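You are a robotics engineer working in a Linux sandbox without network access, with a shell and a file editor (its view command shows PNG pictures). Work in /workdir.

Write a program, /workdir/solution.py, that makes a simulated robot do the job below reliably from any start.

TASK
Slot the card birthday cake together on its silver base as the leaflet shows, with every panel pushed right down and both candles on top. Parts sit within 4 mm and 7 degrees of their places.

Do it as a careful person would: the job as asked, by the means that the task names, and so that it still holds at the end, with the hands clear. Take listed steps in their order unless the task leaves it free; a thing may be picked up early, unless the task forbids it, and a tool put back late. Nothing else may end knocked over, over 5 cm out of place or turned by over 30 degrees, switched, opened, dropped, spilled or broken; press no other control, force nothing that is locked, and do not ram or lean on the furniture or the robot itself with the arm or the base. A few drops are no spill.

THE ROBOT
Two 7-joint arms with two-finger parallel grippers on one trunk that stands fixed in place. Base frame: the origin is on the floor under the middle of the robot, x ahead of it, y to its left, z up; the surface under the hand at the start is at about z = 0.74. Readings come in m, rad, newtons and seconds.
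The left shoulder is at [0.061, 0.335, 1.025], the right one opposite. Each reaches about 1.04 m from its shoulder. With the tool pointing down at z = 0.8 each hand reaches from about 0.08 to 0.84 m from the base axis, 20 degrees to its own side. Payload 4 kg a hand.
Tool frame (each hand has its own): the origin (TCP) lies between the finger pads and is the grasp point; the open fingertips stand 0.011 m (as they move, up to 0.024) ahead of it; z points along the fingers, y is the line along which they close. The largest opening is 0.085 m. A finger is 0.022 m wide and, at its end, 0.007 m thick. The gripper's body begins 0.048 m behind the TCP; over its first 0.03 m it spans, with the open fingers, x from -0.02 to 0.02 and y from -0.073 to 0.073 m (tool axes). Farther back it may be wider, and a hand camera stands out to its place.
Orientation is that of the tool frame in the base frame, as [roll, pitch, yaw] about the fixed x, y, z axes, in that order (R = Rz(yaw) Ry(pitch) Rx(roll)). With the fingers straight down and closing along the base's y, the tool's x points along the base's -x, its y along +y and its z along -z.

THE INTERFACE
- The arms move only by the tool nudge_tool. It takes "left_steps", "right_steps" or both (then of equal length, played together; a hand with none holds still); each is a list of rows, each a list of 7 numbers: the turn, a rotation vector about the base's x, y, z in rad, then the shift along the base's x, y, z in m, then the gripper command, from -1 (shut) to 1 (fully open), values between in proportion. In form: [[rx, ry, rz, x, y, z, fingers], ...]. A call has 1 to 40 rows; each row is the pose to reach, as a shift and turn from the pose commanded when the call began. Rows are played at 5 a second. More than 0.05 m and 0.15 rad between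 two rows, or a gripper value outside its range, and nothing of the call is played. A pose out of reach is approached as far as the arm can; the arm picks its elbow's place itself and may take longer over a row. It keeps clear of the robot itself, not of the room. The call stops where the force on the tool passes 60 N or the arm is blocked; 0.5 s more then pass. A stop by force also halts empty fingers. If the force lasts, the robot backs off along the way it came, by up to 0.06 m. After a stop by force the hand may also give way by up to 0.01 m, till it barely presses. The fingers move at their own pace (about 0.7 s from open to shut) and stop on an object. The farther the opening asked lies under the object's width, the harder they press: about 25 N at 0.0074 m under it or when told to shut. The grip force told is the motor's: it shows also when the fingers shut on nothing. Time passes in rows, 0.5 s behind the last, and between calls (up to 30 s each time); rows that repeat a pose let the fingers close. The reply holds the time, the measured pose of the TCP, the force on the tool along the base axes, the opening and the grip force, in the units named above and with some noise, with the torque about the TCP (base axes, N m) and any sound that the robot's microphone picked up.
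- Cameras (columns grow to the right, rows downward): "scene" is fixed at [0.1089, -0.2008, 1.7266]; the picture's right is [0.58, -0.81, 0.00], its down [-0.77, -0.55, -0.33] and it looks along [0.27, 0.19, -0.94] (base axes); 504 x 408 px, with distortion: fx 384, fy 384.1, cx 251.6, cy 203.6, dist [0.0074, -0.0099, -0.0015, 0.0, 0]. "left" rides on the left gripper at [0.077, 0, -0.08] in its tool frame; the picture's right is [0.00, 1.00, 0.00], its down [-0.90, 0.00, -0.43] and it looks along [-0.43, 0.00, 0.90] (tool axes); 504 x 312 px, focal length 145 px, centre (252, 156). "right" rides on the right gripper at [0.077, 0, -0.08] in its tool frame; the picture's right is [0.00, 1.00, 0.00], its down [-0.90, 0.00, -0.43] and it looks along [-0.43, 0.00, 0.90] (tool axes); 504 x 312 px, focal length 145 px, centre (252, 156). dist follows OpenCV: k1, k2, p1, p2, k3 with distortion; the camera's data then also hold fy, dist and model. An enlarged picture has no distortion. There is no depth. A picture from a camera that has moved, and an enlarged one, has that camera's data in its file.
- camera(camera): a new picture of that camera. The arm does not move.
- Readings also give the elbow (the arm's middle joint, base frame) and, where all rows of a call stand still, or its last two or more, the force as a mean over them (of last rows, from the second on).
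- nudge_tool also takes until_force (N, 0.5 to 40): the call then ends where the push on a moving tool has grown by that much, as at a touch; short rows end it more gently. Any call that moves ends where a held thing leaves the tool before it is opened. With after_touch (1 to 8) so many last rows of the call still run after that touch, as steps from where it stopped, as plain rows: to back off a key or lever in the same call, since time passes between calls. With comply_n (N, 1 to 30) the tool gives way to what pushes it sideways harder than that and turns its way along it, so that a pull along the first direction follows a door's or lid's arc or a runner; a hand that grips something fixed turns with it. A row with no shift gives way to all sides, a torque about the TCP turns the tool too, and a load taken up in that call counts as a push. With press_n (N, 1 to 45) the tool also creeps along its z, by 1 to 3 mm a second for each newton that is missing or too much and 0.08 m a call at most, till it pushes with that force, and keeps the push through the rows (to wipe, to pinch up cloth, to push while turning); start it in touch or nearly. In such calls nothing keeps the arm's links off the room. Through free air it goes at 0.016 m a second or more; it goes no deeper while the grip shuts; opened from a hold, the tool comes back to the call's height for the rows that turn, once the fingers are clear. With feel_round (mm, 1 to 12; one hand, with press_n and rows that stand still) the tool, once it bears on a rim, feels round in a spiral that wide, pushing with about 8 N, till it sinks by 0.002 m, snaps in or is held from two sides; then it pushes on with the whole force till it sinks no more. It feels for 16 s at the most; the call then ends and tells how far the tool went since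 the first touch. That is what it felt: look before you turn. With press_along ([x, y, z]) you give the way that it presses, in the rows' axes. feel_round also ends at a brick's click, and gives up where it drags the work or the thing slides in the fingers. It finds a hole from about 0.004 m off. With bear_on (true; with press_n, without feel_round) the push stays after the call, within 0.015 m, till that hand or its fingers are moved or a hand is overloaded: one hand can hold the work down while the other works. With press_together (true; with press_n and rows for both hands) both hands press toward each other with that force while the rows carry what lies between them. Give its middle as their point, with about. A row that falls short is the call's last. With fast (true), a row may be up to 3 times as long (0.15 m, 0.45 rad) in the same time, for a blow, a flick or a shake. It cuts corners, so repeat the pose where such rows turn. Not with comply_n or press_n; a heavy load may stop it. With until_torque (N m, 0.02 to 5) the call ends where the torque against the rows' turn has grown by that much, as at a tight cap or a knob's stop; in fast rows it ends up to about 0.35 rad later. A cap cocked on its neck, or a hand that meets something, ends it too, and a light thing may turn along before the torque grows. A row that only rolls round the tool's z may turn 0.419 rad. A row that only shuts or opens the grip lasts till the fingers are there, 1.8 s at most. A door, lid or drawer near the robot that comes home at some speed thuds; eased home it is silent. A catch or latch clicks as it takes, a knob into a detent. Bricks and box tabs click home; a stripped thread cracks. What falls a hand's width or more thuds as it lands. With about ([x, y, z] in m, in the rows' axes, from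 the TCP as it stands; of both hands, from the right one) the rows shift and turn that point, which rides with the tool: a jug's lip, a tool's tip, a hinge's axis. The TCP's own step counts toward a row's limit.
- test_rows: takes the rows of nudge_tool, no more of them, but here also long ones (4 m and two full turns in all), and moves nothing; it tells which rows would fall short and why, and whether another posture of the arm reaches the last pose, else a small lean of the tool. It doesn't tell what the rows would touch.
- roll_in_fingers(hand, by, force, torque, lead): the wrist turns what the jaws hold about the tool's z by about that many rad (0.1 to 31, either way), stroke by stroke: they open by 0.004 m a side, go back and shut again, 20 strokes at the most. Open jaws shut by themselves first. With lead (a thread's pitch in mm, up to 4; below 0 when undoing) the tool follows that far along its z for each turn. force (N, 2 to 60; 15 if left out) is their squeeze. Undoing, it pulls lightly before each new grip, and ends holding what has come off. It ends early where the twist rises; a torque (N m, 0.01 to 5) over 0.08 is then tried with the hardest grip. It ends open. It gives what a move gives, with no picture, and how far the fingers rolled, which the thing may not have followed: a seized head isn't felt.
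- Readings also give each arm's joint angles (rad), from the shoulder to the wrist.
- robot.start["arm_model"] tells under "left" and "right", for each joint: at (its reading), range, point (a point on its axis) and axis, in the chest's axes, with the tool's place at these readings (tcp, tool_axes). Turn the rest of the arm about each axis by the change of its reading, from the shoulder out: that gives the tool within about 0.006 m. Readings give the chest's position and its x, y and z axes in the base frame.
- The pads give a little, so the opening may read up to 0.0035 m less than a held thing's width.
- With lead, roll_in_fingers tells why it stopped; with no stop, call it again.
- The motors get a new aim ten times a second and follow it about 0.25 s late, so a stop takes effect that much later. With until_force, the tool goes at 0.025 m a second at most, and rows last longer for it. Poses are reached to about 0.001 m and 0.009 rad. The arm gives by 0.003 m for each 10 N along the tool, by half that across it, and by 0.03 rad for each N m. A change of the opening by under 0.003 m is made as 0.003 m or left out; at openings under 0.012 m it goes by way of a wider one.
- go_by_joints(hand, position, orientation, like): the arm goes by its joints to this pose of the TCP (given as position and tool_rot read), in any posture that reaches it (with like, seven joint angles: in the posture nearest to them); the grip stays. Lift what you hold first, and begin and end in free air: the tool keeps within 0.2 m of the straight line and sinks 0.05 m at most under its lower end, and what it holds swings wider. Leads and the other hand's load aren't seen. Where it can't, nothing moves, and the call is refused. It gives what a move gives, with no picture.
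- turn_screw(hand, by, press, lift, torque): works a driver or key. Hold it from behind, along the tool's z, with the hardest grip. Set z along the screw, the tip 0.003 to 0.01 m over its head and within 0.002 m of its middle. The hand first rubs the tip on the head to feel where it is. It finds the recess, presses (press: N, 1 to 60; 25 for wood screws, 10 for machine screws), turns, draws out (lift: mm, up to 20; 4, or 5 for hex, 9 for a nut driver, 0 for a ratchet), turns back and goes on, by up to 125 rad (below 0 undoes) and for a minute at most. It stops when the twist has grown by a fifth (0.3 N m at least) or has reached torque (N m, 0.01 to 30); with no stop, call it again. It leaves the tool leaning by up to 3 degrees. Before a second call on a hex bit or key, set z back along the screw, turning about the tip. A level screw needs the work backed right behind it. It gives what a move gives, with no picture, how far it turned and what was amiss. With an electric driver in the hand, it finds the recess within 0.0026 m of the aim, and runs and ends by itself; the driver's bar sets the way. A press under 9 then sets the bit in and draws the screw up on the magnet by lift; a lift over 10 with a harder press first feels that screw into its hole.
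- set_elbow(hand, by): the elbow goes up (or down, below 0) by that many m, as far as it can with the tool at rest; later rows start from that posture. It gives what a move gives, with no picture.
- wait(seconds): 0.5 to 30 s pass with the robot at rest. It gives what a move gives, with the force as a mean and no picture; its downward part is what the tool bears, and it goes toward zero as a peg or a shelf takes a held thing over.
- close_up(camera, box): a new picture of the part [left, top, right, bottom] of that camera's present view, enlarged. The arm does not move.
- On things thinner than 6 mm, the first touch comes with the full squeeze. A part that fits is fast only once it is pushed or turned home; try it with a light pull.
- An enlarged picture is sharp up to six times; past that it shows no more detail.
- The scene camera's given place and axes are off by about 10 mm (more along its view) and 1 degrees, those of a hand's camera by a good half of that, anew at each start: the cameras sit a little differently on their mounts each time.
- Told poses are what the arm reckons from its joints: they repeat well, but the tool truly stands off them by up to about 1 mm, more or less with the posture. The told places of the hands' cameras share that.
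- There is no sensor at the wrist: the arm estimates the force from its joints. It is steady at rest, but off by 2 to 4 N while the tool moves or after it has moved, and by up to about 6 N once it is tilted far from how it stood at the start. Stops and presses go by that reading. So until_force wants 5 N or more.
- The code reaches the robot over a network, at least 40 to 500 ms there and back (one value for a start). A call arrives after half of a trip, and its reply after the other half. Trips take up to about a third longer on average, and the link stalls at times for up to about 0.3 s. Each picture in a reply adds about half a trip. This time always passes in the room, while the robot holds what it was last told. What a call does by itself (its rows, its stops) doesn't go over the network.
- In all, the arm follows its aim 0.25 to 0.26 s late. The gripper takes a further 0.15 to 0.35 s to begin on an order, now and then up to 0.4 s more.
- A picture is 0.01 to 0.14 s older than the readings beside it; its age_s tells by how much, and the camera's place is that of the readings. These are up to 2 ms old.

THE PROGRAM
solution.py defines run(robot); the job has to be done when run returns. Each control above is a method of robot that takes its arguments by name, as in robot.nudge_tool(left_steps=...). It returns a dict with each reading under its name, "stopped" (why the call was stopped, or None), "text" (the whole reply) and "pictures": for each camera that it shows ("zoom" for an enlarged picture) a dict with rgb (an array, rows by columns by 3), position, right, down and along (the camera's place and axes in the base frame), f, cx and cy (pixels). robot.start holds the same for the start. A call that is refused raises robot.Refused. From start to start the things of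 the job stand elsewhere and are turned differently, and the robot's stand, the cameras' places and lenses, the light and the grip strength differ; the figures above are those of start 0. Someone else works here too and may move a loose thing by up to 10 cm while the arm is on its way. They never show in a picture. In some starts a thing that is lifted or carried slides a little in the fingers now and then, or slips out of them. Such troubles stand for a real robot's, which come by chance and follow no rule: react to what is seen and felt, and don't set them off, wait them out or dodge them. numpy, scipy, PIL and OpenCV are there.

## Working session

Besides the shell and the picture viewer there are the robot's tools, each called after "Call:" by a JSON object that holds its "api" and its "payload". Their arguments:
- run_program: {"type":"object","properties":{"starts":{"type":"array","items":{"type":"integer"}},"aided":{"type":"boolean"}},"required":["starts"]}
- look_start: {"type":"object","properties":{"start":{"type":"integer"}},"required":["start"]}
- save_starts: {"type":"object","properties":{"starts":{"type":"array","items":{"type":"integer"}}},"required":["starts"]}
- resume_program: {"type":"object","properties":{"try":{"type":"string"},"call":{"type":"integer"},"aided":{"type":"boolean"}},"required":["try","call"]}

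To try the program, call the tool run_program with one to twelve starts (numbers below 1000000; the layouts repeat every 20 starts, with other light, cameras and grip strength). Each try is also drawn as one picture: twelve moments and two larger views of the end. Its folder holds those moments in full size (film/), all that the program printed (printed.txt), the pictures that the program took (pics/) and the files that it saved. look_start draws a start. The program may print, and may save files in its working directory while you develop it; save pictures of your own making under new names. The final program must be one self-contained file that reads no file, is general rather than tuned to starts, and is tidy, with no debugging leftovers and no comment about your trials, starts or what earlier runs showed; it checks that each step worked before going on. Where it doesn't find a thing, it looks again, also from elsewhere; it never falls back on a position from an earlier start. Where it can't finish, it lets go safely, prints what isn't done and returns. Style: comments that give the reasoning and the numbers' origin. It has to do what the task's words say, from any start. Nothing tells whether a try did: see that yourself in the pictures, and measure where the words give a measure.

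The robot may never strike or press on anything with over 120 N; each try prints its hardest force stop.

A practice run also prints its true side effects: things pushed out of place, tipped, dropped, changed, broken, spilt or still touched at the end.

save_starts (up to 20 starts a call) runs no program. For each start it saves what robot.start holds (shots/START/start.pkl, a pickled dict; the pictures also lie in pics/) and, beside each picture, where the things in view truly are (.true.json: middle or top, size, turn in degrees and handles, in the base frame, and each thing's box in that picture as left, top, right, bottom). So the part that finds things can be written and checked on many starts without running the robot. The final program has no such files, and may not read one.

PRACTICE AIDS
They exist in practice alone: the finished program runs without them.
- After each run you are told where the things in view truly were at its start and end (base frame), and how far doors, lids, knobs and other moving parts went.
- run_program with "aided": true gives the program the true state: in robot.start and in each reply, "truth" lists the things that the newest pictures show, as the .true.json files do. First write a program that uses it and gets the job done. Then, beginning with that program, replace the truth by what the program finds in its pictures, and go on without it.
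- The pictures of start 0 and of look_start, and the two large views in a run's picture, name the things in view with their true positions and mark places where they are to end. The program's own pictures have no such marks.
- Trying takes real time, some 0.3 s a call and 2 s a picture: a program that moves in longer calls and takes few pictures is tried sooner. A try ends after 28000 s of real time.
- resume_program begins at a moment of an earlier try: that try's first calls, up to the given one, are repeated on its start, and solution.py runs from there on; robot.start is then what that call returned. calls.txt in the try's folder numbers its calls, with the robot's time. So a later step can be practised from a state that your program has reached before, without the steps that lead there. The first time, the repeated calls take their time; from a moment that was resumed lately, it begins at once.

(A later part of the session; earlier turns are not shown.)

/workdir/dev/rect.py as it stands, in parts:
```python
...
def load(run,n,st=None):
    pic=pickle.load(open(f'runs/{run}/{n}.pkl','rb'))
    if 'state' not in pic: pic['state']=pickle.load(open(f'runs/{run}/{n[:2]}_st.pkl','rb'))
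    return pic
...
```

```bash
cd /workdir; grep -v "^   \[" runs/009_start1/printed.txt | sed "s/\['stops so far: .'\]//" | cut -c1-170; grep "^   \[" runs/009_start1/printed.txt | grep -o "'slotted sil'[^)]*" | uniq -c
```

```text
01tp [0.553 0.305 0.798]
  grip cmd [0.553 0.305 0.859] [0.5533, 0.3048, 0.8587] [-2.0, 0.4, 0.4] 0.0024 []
  insp cmd [0.465 0.015 0.979] [0.4653, 0.0149, 0.9783] [0.1, 0.2, -0.5] 0.0024 []
  hover cmd [0.465 0.015 0.875] [0.465, 0.0153, 0.8749] [-0.1, 0.3, 0.0] 0.0024 []
  try0 cmd [0.465 0.015 0.868] [0.4653, 0.0149, 0.8681] [0.5, 1.1, 0.1] 0.0024 []
  down cmd [0.465 0.015 0.864] [0.4653, 0.0147, 0.8642] [0.7, 0.5, -0.7] 0.0024 []
  press cmd [0.465 0.015 0.858] [0.4657, 0.0144, 0.8616] [-1.0, 0.0, 6.4] 0.0024 []
  open cmd [0.465 0.015 0.862] [0.4649, 0.0152, 0.862] [-0.5, -1.0, -1.3] 0.0141 []
02mp [0.497 0.305 0.785]
  grip cmd [0.497 0.305 0.833] [0.4966, 0.3049, 0.8328] [-0.1, -0.2, 0.4] 0.0024 []
  insp cmd [0.465 0.015 0.953] [0.4648, 0.0149, 0.9527] [-1.0, 0.4, -0.6] 0.0024 []
  hover cmd [0.495 0.015 0.849] [0.4951, 0.0147, 0.8487] [1.4, -0.5, -0.1] 0.0024 []
  try0 cmd [0.495 0.015 0.842] [0.4953, 0.0151, 0.8424] [2.0, 0.2, 0.7] 0.0024 []
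  down cmd [0.495 0.015 0.838] [0.4953, 0.0149, 0.8376] [0.4, 0.0, -0.7] 0.0024 []
  press cmd [0.495 0.015 0.832] [0.4956, 0.0149, 0.836] [-0.7, 1.7, 7.5] 0.0024 []
  open cmd [0.495 0.015 0.836] [0.4952, 0.0154, 0.836] [0.1, -0.1, -0.4] 0.0141 []
03mp [0.441 0.305 0.785]
  grip cmd [0.441 0.305 0.833] [0.4408, 0.3049, 0.8329] [-0.5, 1.9, 0.7] 0.0024 []
  insp cmd [0.465 0.015 0.953] [0.4646, 0.0151, 0.9531] [0.8, 0.1, 0.4] 0.0024 []
  hover cmd [0.435 0.015 0.849] [0.435, 0.0147, 0.8486] [1.5, 1.0, 0.4] 0.0024 []
  try0 cmd [0.435 0.015 0.842] [0.4345, 0.0153, 0.8423] [0.4, 0.8, -0.3] 0.0024 []
  down cmd [0.435 0.015 0.838] [0.4347, 0.0152, 0.8377] [0.3, -0.5, -0.6] 0.0024 []
  press cmd [0.435 0.015 0.832] [0.4353, 0.0147, 0.8357] [0.1, 1.3, 9.1] 0.0024 []
  open cmd [0.435 0.015 0.836] [0.4352, 0.0147, 0.8358] [1.1, -0.1, 1.1] 0.0141 []
04lp [0.384 0.305 0.771]
  grip cmd [0.384 0.305 0.805] [0.384, 0.3045, 0.8049] [2.3, -0.2, -0.3] 0.0024 []
  insp cmd [0.465 0.015 0.925] [0.4645, 0.0146, 0.9251] [0.1, 0.4, -0.6] 0.0024 []
  hover cmd [0.523 0.015 0.821] [0.5225, 0.015, 0.8209] [-1.6, 0.5, 0.3] 0.0024 []
  try0 cmd [0.523 0.015 0.814] [0.5227, 0.015, 0.8134] [0.2, -0.4, 1.3] 0.0024 []
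  down cmd [0.523 0.015 0.81 ] [0.5226, 0.0146, 0.8102] [0.2, 0.4, -0.6] 0.0024 []
  press cmd [0.523 0.015 0.804] [0.5228, 0.0146, 0.8081] [-1.3, 2.1, 7.1] 0.0024 []
  open cmd [0.523 0.015 0.808] [0.5228, 0.0145, 0.8081] [0.4, 0.5, 0.2] 0.0141 []
05lp [0.328 0.305 0.771]
  grip cmd [0.328 0.305 0.805] [0.3279, 0.3052, 0.8047] [2.1, 1.0, -0.7] 0.0024 []
  insp cmd [0.465 0.015 0.925] [0.4651, 0.0151, 0.9247] [0.4, 0.9, -0.3] 0.0024 []
  hover cmd [0.407 0.015 0.821] [0.4067, 0.0154, 0.8205] [0.1, 0.9, 0.0] 0.0024 []
  try0 cmd [0.407 0.015 0.814] [0.4069, 0.0151, 0.814] [0.4, -0.4, 0.5] 0.0024 []
  down cmd [0.407 0.015 0.81 ] [0.4073, 0.015, 0.8092] [0.1, 0.3, 0.7] 0.0024 []
  press cmd [0.407 0.015 0.804] [0.4072, 0.0148, 0.8077] [-1.3, 1.2, 9.5] 0.0024 []
  open cmd [0.407 0.015 0.808] [0.4073, 0.0148, 0.8078] [0.1, -0.6, 1.3] 0.0141 []
06tc [ 0.552 -0.275  0.794]
  grip cmd [ 0.552 -0.29   0.851] [0.5518, -0.2902, 0.8512] [0.5, -0.2, 0.6] 0.0024 []
  insp cmd [0.465 0.015 0.971] [0.4652, 0.0151, 0.9713] [0.5, 0.7, -0.7] 0.0024 []
  hover cmd [0.48  0.015 0.955] [0.4799, 0.0148, 0.9551] [-0.4, 0.9, -2.0] 0.0024 []
  try0 cmd [0.48  0.015 0.948] [0.4797, 0.0148, 0.9479] [0.8, 0.5, -0.4] 0.0024 []
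  down cmd [0.48  0.015 0.865] [0.48, 0.0147, 0.8651] [0.4, 1.4, -0.2] 0.0024 []
  press cmd [0.48  0.015 0.859] [0.4803, 0.0155, 0.8628] [-0.6, 0.7, 7.4] 0.0024 []
  open cmd [0.48  0.015 0.863] [0.4796, 0.015, 0.8632] [0.6, 1.6, 0.4] 0.0141 []
07mc [ 0.496 -0.275  0.781]
  grip cmd [ 0.496 -0.29   0.825] [0.4962, -0.29, 0.825] [1.6, -0.6, -0.5] 0.0024 []
  insp cmd [0.465 0.015 0.945] [0.4647, 0.0152, 0.9449] [1.6, -0.1, -1.4] 0.0024 []
  hover cmd [0.48  0.045 0.903] [0.4795, 0.0448, 0.9026] [0.6, 1.8, 0.2] 0.0024 []
  try0 cmd [0.48  0.045 0.896] [0.4797, 0.045, 0.8964] [-0.1, 2.4, 0.8] 0.0024 []
  down cmd [0.48  0.045 0.839] [0.4795, 0.0449, 0.8388] [-0.6, 0.8, 0.5] 0.0024 []
  press cmd [0.48  0.045 0.833] [0.4799, 0.0452, 0.8368] [-2.0, -0.5, 7.3] 0.0024 []
  open cmd [0.48  0.045 0.837] [0.4799, 0.0452, 0.8368] [-0.9, 0.6, 0.2] 0.0141 []
08mc [ 0.44  -0.275  0.781]
STOP stopped in row 3 (right hand): the arm was blocked (hand on the other arm); the commanded pose is now the measured one []
  grip cmd [ 0.44  -0.29   0.825] [0.4401, -0.2899, 0.8267] [0.5, 1.7, -0.6] 0.0024 
  insp cmd [0.465 0.015 0.945] [0.4651, 0.0157, 0.9466] [0.0, 0.0, -0.5] 0.0024 
  hover cmd [ 0.48  -0.015  0.903] [0.4802, -0.0147, 0.9052] [0.9, 1.2, -0.4] 0.0024 
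  try0 cmd [ 0.48  -0.015  0.896] [0.4803, -0.0144, 0.8976] [1.5, 0.8, -1.1] 0.0024 
  try-0.6 cmd [ 0.48   -0.0156  0.896 ] [0.4804, -0.0155, 0.8974] [1.0, 0.7, 0.0] 0.0024 
  try0.6 cmd [ 0.48   -0.0144  0.896 ] [0.4801, -0.0143, 0.898] [1.8, 0.0, -0.2] 0.0024 
  try-1.2 cmd [ 0.48   -0.0162  0.896 ] [0.4798, -0.0159, 0.8979] [1.6, 0.5, -0.6] 0.0024 
  try1.2 cmd [ 0.48   -0.0138  0.896 ] [0.48, -0.0132, 0.898] [1.6, 1.3, -0.2] 0.0024 
  try-0.3 cmd [ 0.48   -0.0153  0.896 ] [0.4801, -0.0148, 0.8979] [1.7, 0.1, -0.2] 0.0024 
  try0.3 cmd [ 0.48   -0.0147  0.896 ] [0.4804, -0.0141, 0.898] [1.2, 0.2, -0.3] 0.0024 
  try-1.8 cmd [ 0.48   -0.0168  0.896 ] [0.4799, -0.0164, 0.8978] [1.5, 0.0, -0.7] 0.0024 
  try1.8 cmd [ 0.48   -0.0132  0.896 ] [0.4804, -0.0129, 0.8978] [0.1, -0.6, -0.7] 0.0024 
  try-0.9 cmd [ 0.48   -0.0159  0.896 ] [0.4801, -0.0158, 0.898] [0.3, -0.5, -0.8] 0.0024 
  try0.9 cmd [ 0.48   -0.0141  0.896 ] [0.4801, -0.0138, 0.8972] [0.7, -0.6, -1.0] 0.0024 
  down cmd [ 0.48   -0.0141  0.839 ] [0.4802, -0.0138, 0.8405] [0.1, 1.5, 1.4] 0.0024 
  press cmd [ 0.48   -0.0141  0.833 ] [0.4803, -0.0135, 0.8386] [-1.2, -0.2, 8.6] 0.0024 
  open cmd [ 0.48   -0.0141  0.837 ] [0.4802, -0.0136, 0.8387] [0.0, 1.1, 1.5] 0.0141 
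09lc [ 0.384 -0.275  0.767]
  grip cmd [ 0.384 -0.29   0.797] [0.3839, -0.2897, 0.7985] [1.7, 1.4, -0.9] 0.0024 
  insp cmd [0.465 0.015 0.917] [0.4646, 0.0155, 0.9179] [0.5, 0.3, -0.9] 0.0024 
  hover cmd [0.48  0.073 0.847] [0.4802, 0.0733, 0.8483] [-0.5, 2.2, -1.6] 0.0024 
  try0 cmd [0.48  0.073 0.84 ] [0.4802, 0.0735, 0.8421] [1.2, 0.7, -1.0] 0.0024 
  try-0.6 cmd [0.48   0.0724 0.84  ] [0.4798, 0.0732, 0.8416] [1.4, 1.2, -0.5] 0.0024 
  try0.6 cmd [0.48   0.0736 0.84  ] [0.4801, 0.0737, 0.8416] [1.6, 1.0, -1.4] 0.0024 
  try-1.2 cmd [0.48   0.0718 0.84  ] [0.4799, 0.0721, 0.8418] [0.1, 0.5, -0.6] 0.0024 
  try1.2 cmd [0.48   0.0742 0.84  ] [0.4802, 0.0744, 0.842] [0.0, 1.8, -1.2] 0.0024 
  try-0.3 cmd [0.48   0.0727 0.84  ] [0.4803, 0.073, 0.8417] [-1.1, 1.7, -1.0] 0.0024 
  try0.3 cmd [0.48   0.0733 0.84  ] [0.4797, 0.0736, 0.8418] [-0.4, 1.1, -0.4] 0.0024 
  try-1.8 cmd [0.48   0.0712 0.84  ] [0.4803, 0.0711, 0.8418] [0.2, 1.1, -0.6] 0.0024 
  try1.8 cmd [0.48   0.0748 0.84  ] [0.4799, 0.0753, 0.8413] [-0.1, 1.1, -1.2] 0.0024 
  try-0.9 cmd [0.48   0.0721 0.84  ] [0.4806, 0.0725, 0.8418] [1.6, -0.3, 0.8] 0.0024 
  try0.9 cmd [0.48   0.0739 0.84  ] [0.48, 0.0745, 0.8418] [0.9, -1.0, -0.5] 0.0024 
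  down cmd [0.48   0.0739 0.811 ] [0.4798, 0.074, 0.8125] [-0.9, -1.7, 0.7] 0.0024 
  press cmd [0.48   0.0739 0.805 ] [0.4803, 0.0746, 0.8102] [-0.6, -2.8, 7.4] 0.0024 
  open cmd [0.48   0.0739 0.809 ] [0.4802, 0.0746, 0.8103] [0.1, -1.5, 0.6] 0.0141 
10lc [ 0.328 -0.275  0.767]
STOP stopped in row 3 (right hand): the arm was blocked (hand on the other arm); the commanded pose is now the measured one []
  grip cmd [ 0.328 -0.29   0.797] [0.3284, -0.2906, 0.7958] [4.5, 0.2, 1.1] 0.0024 
  insp cmd [0.465 0.015 0.917] [0.4638, 0.015, 0.9164] [0.3, -0.3, -1.1] 0.0024 
  hover cmd [ 0.48  -0.043  0.847] [0.4795, -0.0434, 0.8463] [-0.1, 0.6, -1.2] 0.0024 
  try0 cmd [ 0.48  -0.043  0.84 ] [0.4794, -0.0429, 0.8394] [-0.2, 0.8, -0.9] 0.0024 
  down cmd [ 0.48  -0.043  0.811] [0.4795, -0.0436, 0.8099] [0.2, 1.4, -0.4] 0.0024 
  press cmd [ 0.48  -0.043  0.805] [0.4799, -0.0434, 0.8077] [-0.5, 0.4, 5.7] 0.0024 
  open cmd [ 0.48  -0.043  0.809] [0.4796, -0.0434, 0.8088] [0.6, 1.4, -0.9] 0.0141 
11ca [ 0.325 -0.025  0.777]
  grip cmd [ 0.325 -0.025  0.802] [0.3252, -0.0256, 0.8015] [2.7, 1.9, -0.4] 0.0024 
  insp cmd [0.465 0.015 0.922] [0.4647, 0.0148, 0.9214] [0.3, 0.1, 0.8] 0.0024 
  hover cmd [0.465 0.03  0.898] [0.4643, 0.0298, 0.8975] [0.5, 1.4, -1.4] 0.0024 
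  try0 cmd [0.465 0.03  0.891] [0.4646, 0.03, 0.8903] [0.1, 1.4, -0.2] 0.0024 
  down cmd [0.465 0.03  0.889] [0.4646, 0.0301, 0.8884] [0.4, 1.4, -0.9] 0.0024 
  press cmd [0.465 0.03  0.883] [0.4647, 0.0299, 0.8863] [0.0, 1.7, 5.6] 0.0024 
  open cmd [0.465 0.03  0.887] [0.4648, 0.0298, 0.8864] [-0.1, 1.6, -0.9] 0.0141 
12ca [0.325 0.055 0.777]
  grip cmd [0.325 0.055 0.802] [0.3254, 0.0546, 0.8018] [2.9, 0.6, 0.8] 0.0024 
  insp cmd [0.465 0.015 0.922] [0.4645, 0.0149, 0.9209] [-0.1, 1.2, -1.1] 0.0024 
  hover cmd [0.465 0.    0.898] [0.4645, -0.0005, 0.8972] [-0.3, 0.1, 0.1] 0.0024 
  try0 cmd [0.465 0.    0.891] [0.4646, -0.0003, 0.8903] [0.3, 1.0, 0.1] 0.0024 
  down cmd [0.465 0.    0.889] [0.4645, -0.0004, 0.8881] [-0.3, 0.9, -0.5] 0.0024 
  press cmd [0.465 0.    0.883] [0.4654, -0.0003, 0.8863] [-0.3, 0.0, 6.8] 0.0024 
  open cmd [0.465 0.    0.887] [0.4642, -0.0002, 0.8865] [-0.2, 0.9, -0.7] 0.0141 
     15 'slotted sil', [0.465, 0.015, 0.756], -90.0, 0
      4 'slotted sil', [0.465, 0.016, 0.756], -90.0, 0
      5 'slotted sil', [0.464, 0.015, 0.756], -90.0, 0
```

View /workdir/runs/009_start1/film.png

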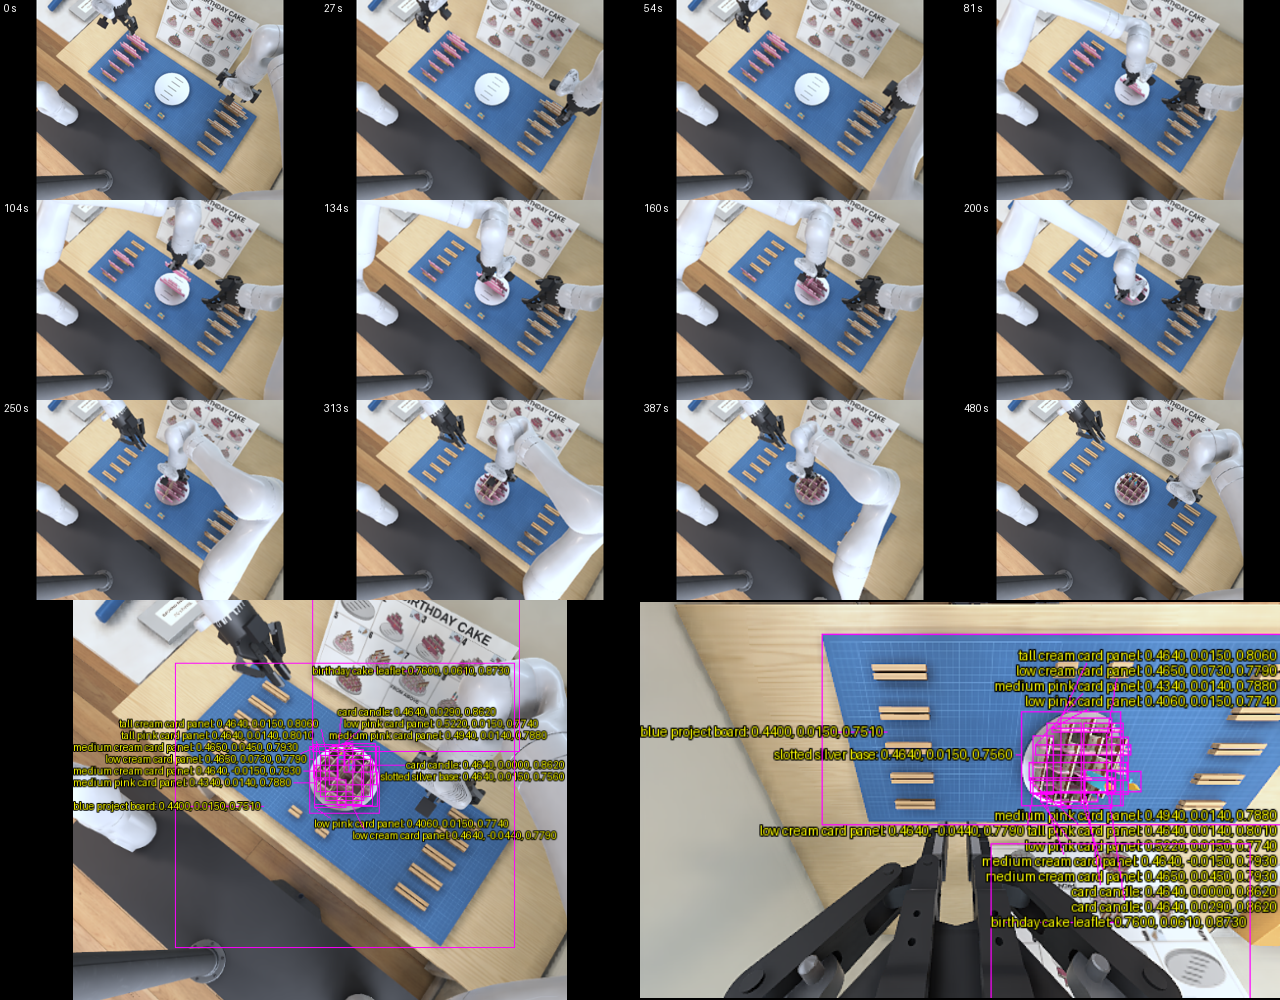

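```bash
cd /workdir/runs/009_start1; ls -l --time-style=full-iso *.pkl | awk '{print $7,$9}' | sort | head -8; python3 - <<'EOF'
import cv2,numpy as np
r=lambda n: cv2.rotate(cv2.imread(n+'.png'),cv2.ROTATE_180)
rows=[[f'cal_left{k}' for k in range(4)],['obs_right','obs_left','final','cal_right0']]+[[f'{a}_{j}' for j in ['pre','obs','hov','post']] for a in ['01tp','03mp','04lp']]
cv2.imwrite('../../view/a.png',np.vstack([np.hstack([r(n) for n in row]) for row in rows]))
rows=[[f'{a}_{j}' for j in ['pre','obs','hov','post']] for a in ['06tc','07mc','10lc','11ca','12ca']]
cv2.imwrite('../../view/b.png',np.vstack([np.hstack([r(n) for n in row]) for row in rows]))
EOF
```

```text
13:25:44.792763930 cal_right0.pkl
13:25:50.569639772 cal_right1.pkl
13:25:54.516029755 cal_right2.pkl
13:26:01.428413359 cal_right3.pkl
13:26:12.582662517 cal_left0.pkl
13:26:17.937497237 cal_left1.pkl
13:26:23.317203115 cal_left2.pkl
13:26:30.146270360 cal_left3.pkl
```

View /workdir/view/a.png

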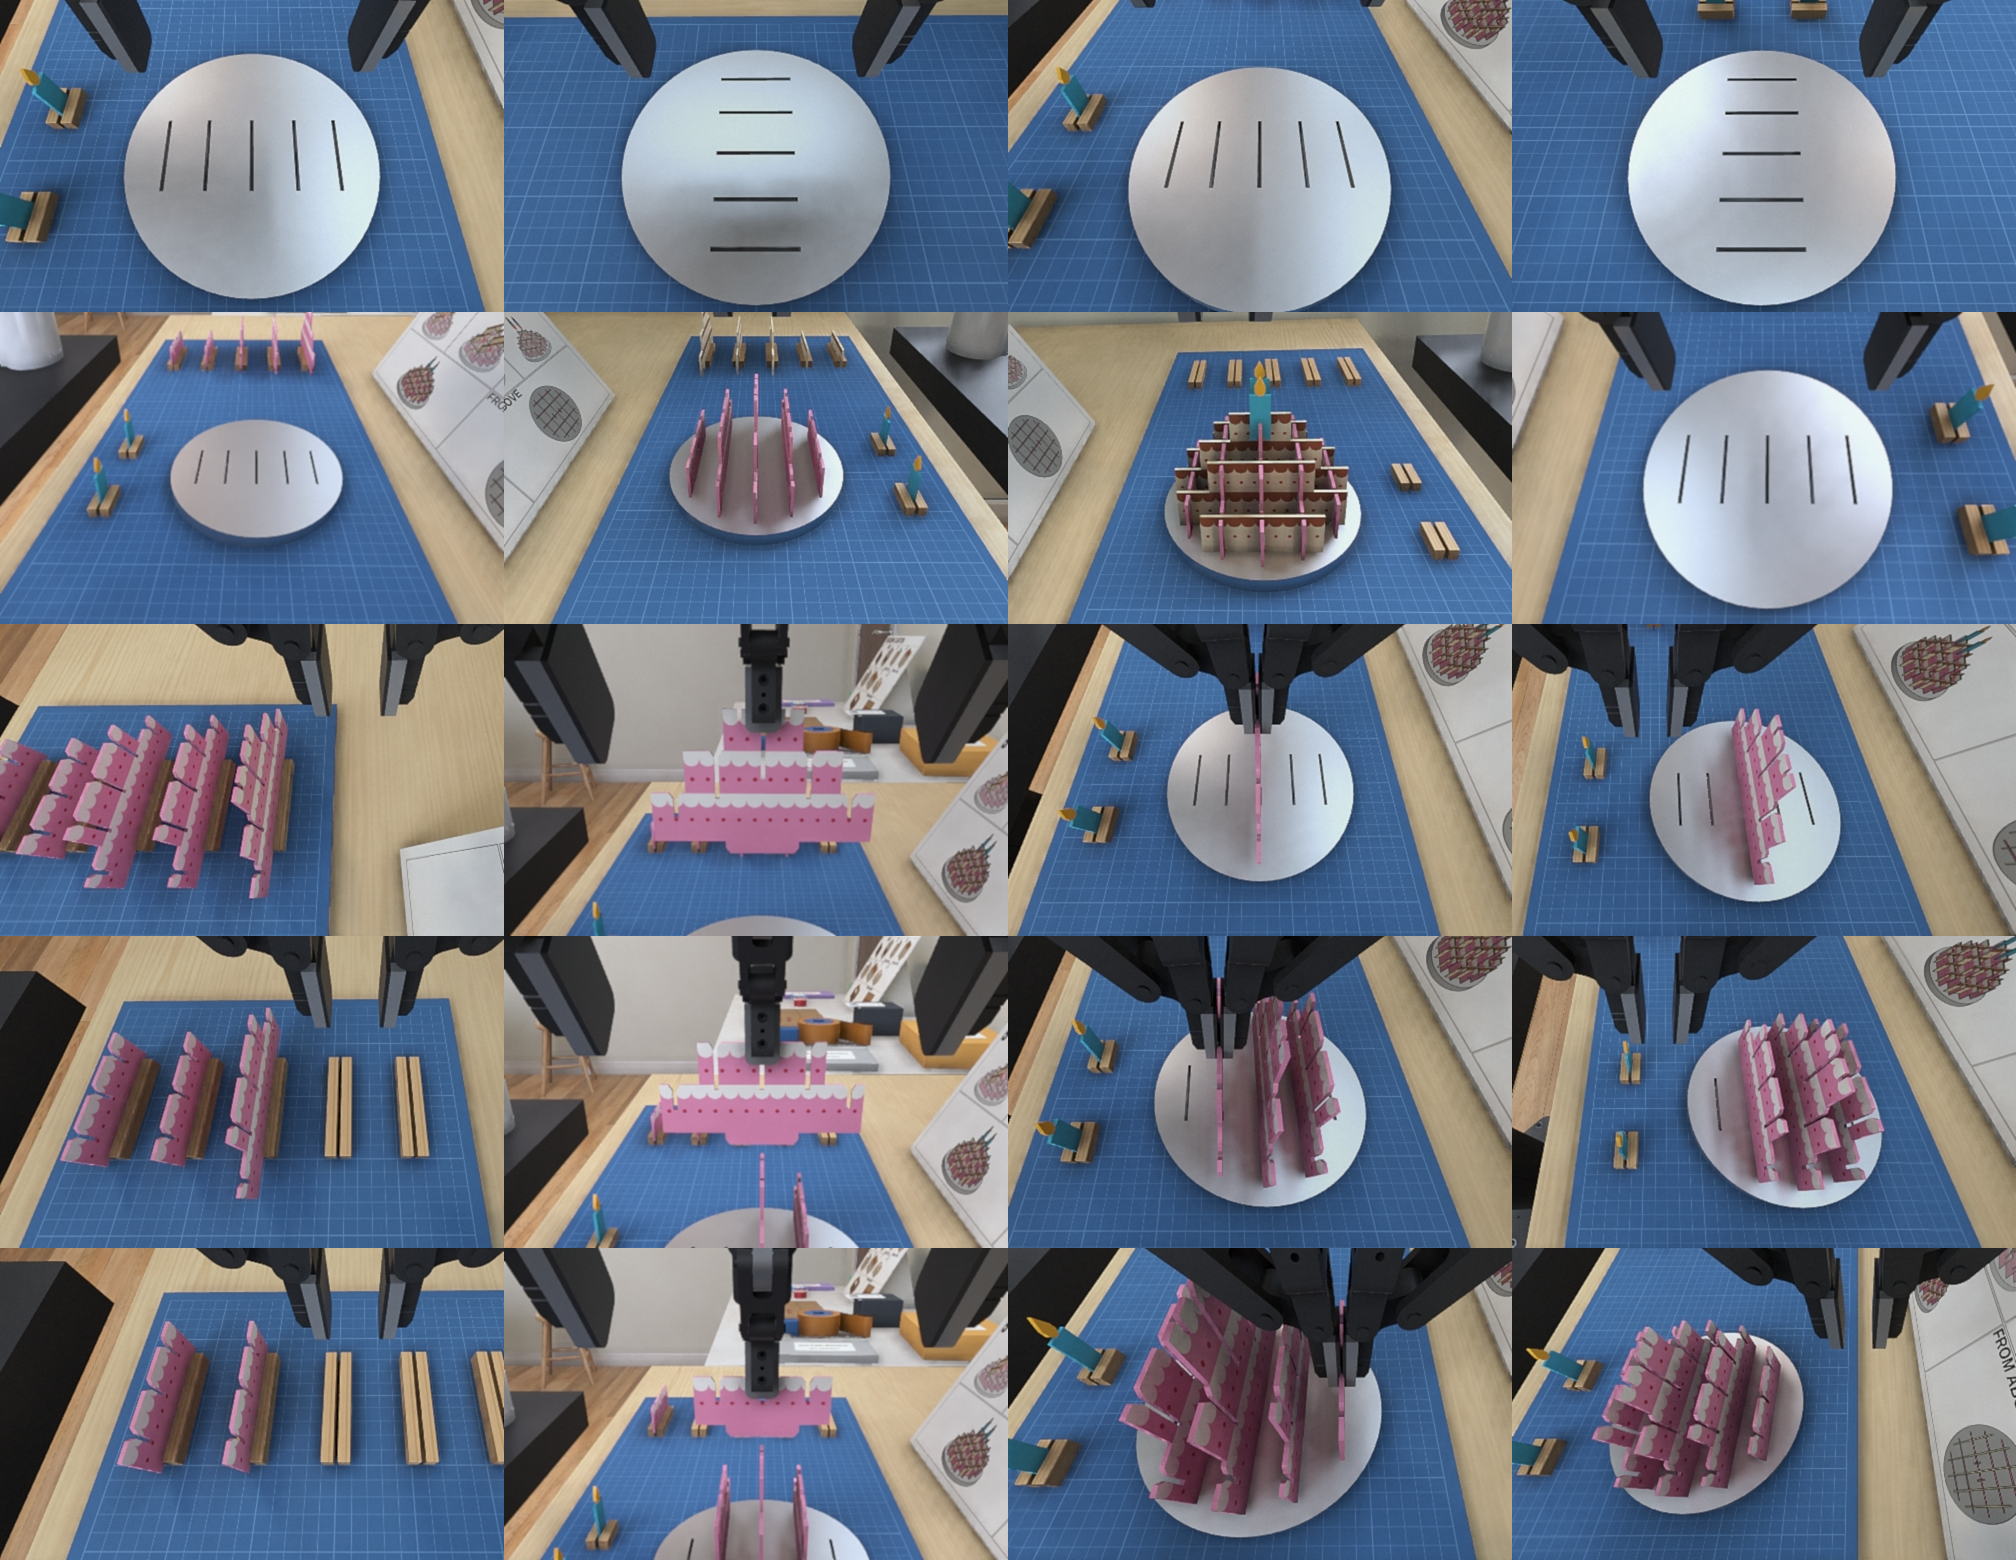

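View /workdir/view/b.png

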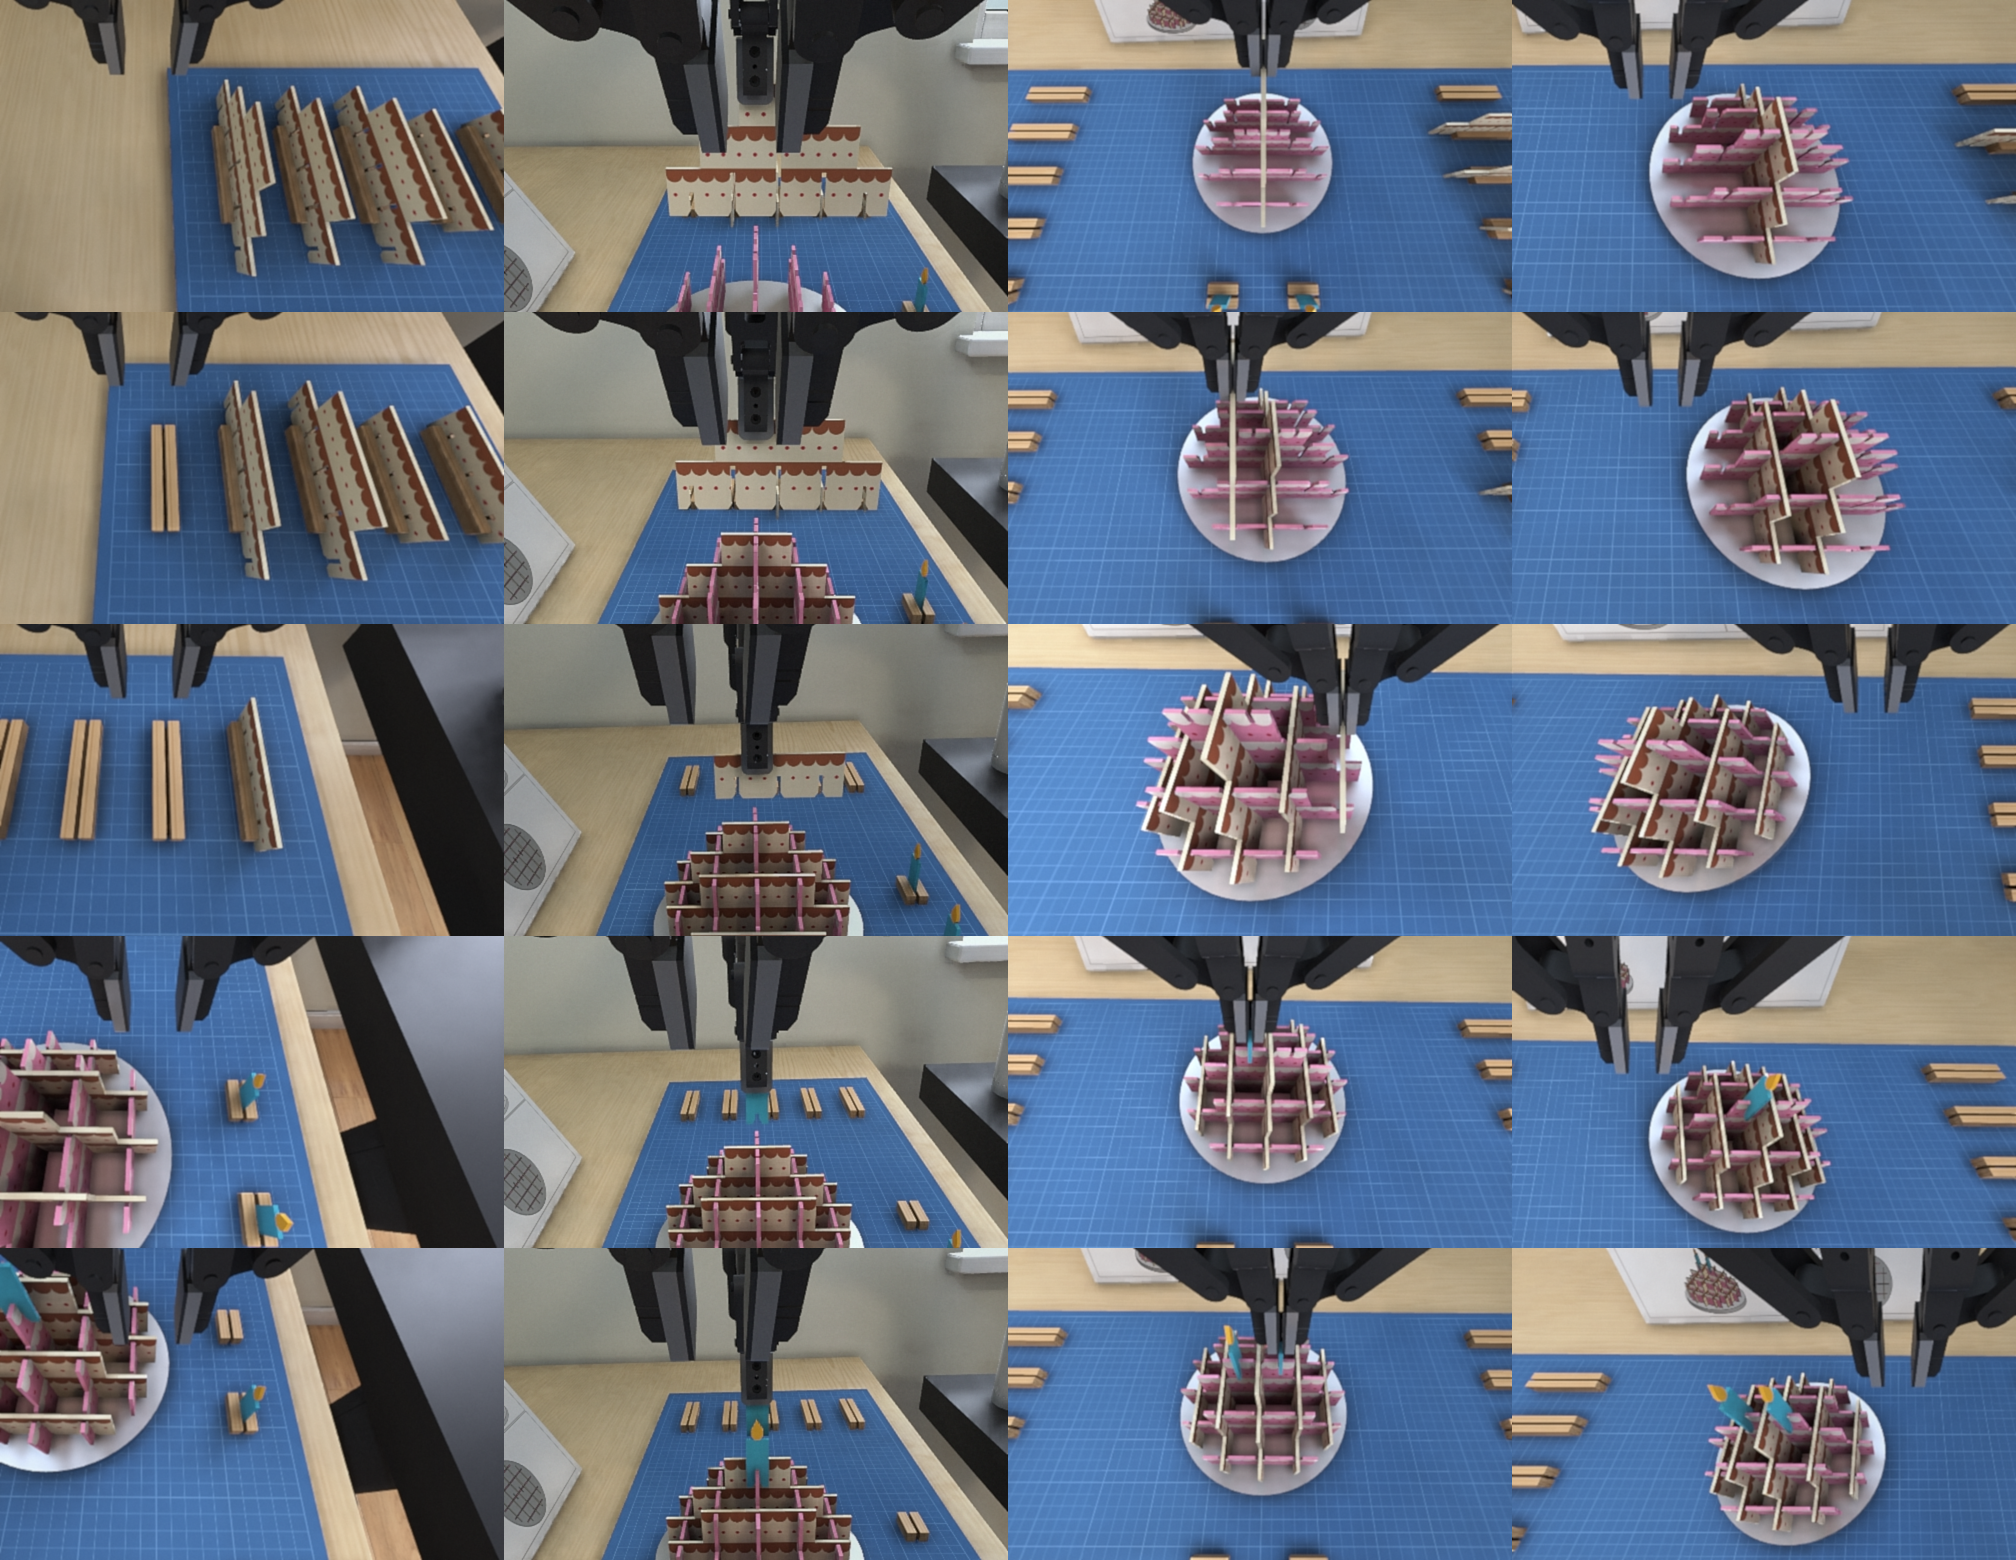

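```bash
cd /workdir/runs/009_start1; python3 - <<'EOF'
import os,pickle,glob
L=sorted((os.path.getmtime(f),f) for f in glob.glob('*.pkl'))
t0=L[0][0]; pt=t0; pc=0
for t,f in L:
    c=pickle.load(open(f,'rb'))['state']['clock']
    if 'pre' in f or 'obs_' in f or f=='final.pkl' or f.startswith(('09','11')): print(f,round(t-t0),c,'ratio',round((t-pt)/max(c-pc,.1),2))
    pt=t;pc=c
EOF
```

```text
obs_right.pkl 75 56.5 ratio 1.91
01tp_pre.pkl 82 59.7 ratio 2.41
02mp_pre.pkl 165 89.7 ratio 2.11
03mp_pre.pkl 258 119.4 ratio 2.1
04lp_pre.pkl 351 149.0 ratio 2.26
05lp_pre.pkl 452 178.9 ratio 2.46
obs_left.pkl 606 227.3 ratio 2.28
06tc_pre.pkl 614 230.3 ratio 2.69
07mc_pre.pkl 727 261.7 ratio 2.22
08mc_pre.pkl 834 292.4 ratio 2.4
09lc_pre.pkl 1013 346.1 ratio 1.99
09lc_obs.pkl 1050 356.8 ratio 3.4
09lc_hov.pkl 1060 359.6 ratio 3.77
09lc_post.pkl 1173 393.9 ratio 3.3
10lc_pre.pkl 1183 399.3 ratio 1.89
11ca_pre.pkl 1278 428.5 ratio 2.46
11ca_obs.pkl 1324 439.5 ratio 4.13
11ca_hov.pkl 1333 441.7 ratio 4.18
11ca_post.pkl 1371 450.9 ratio 4.16
12ca_pre.pkl 1381 455.6 ratio 2.12
final.pkl 1490 479.8 ratio 2.93
```

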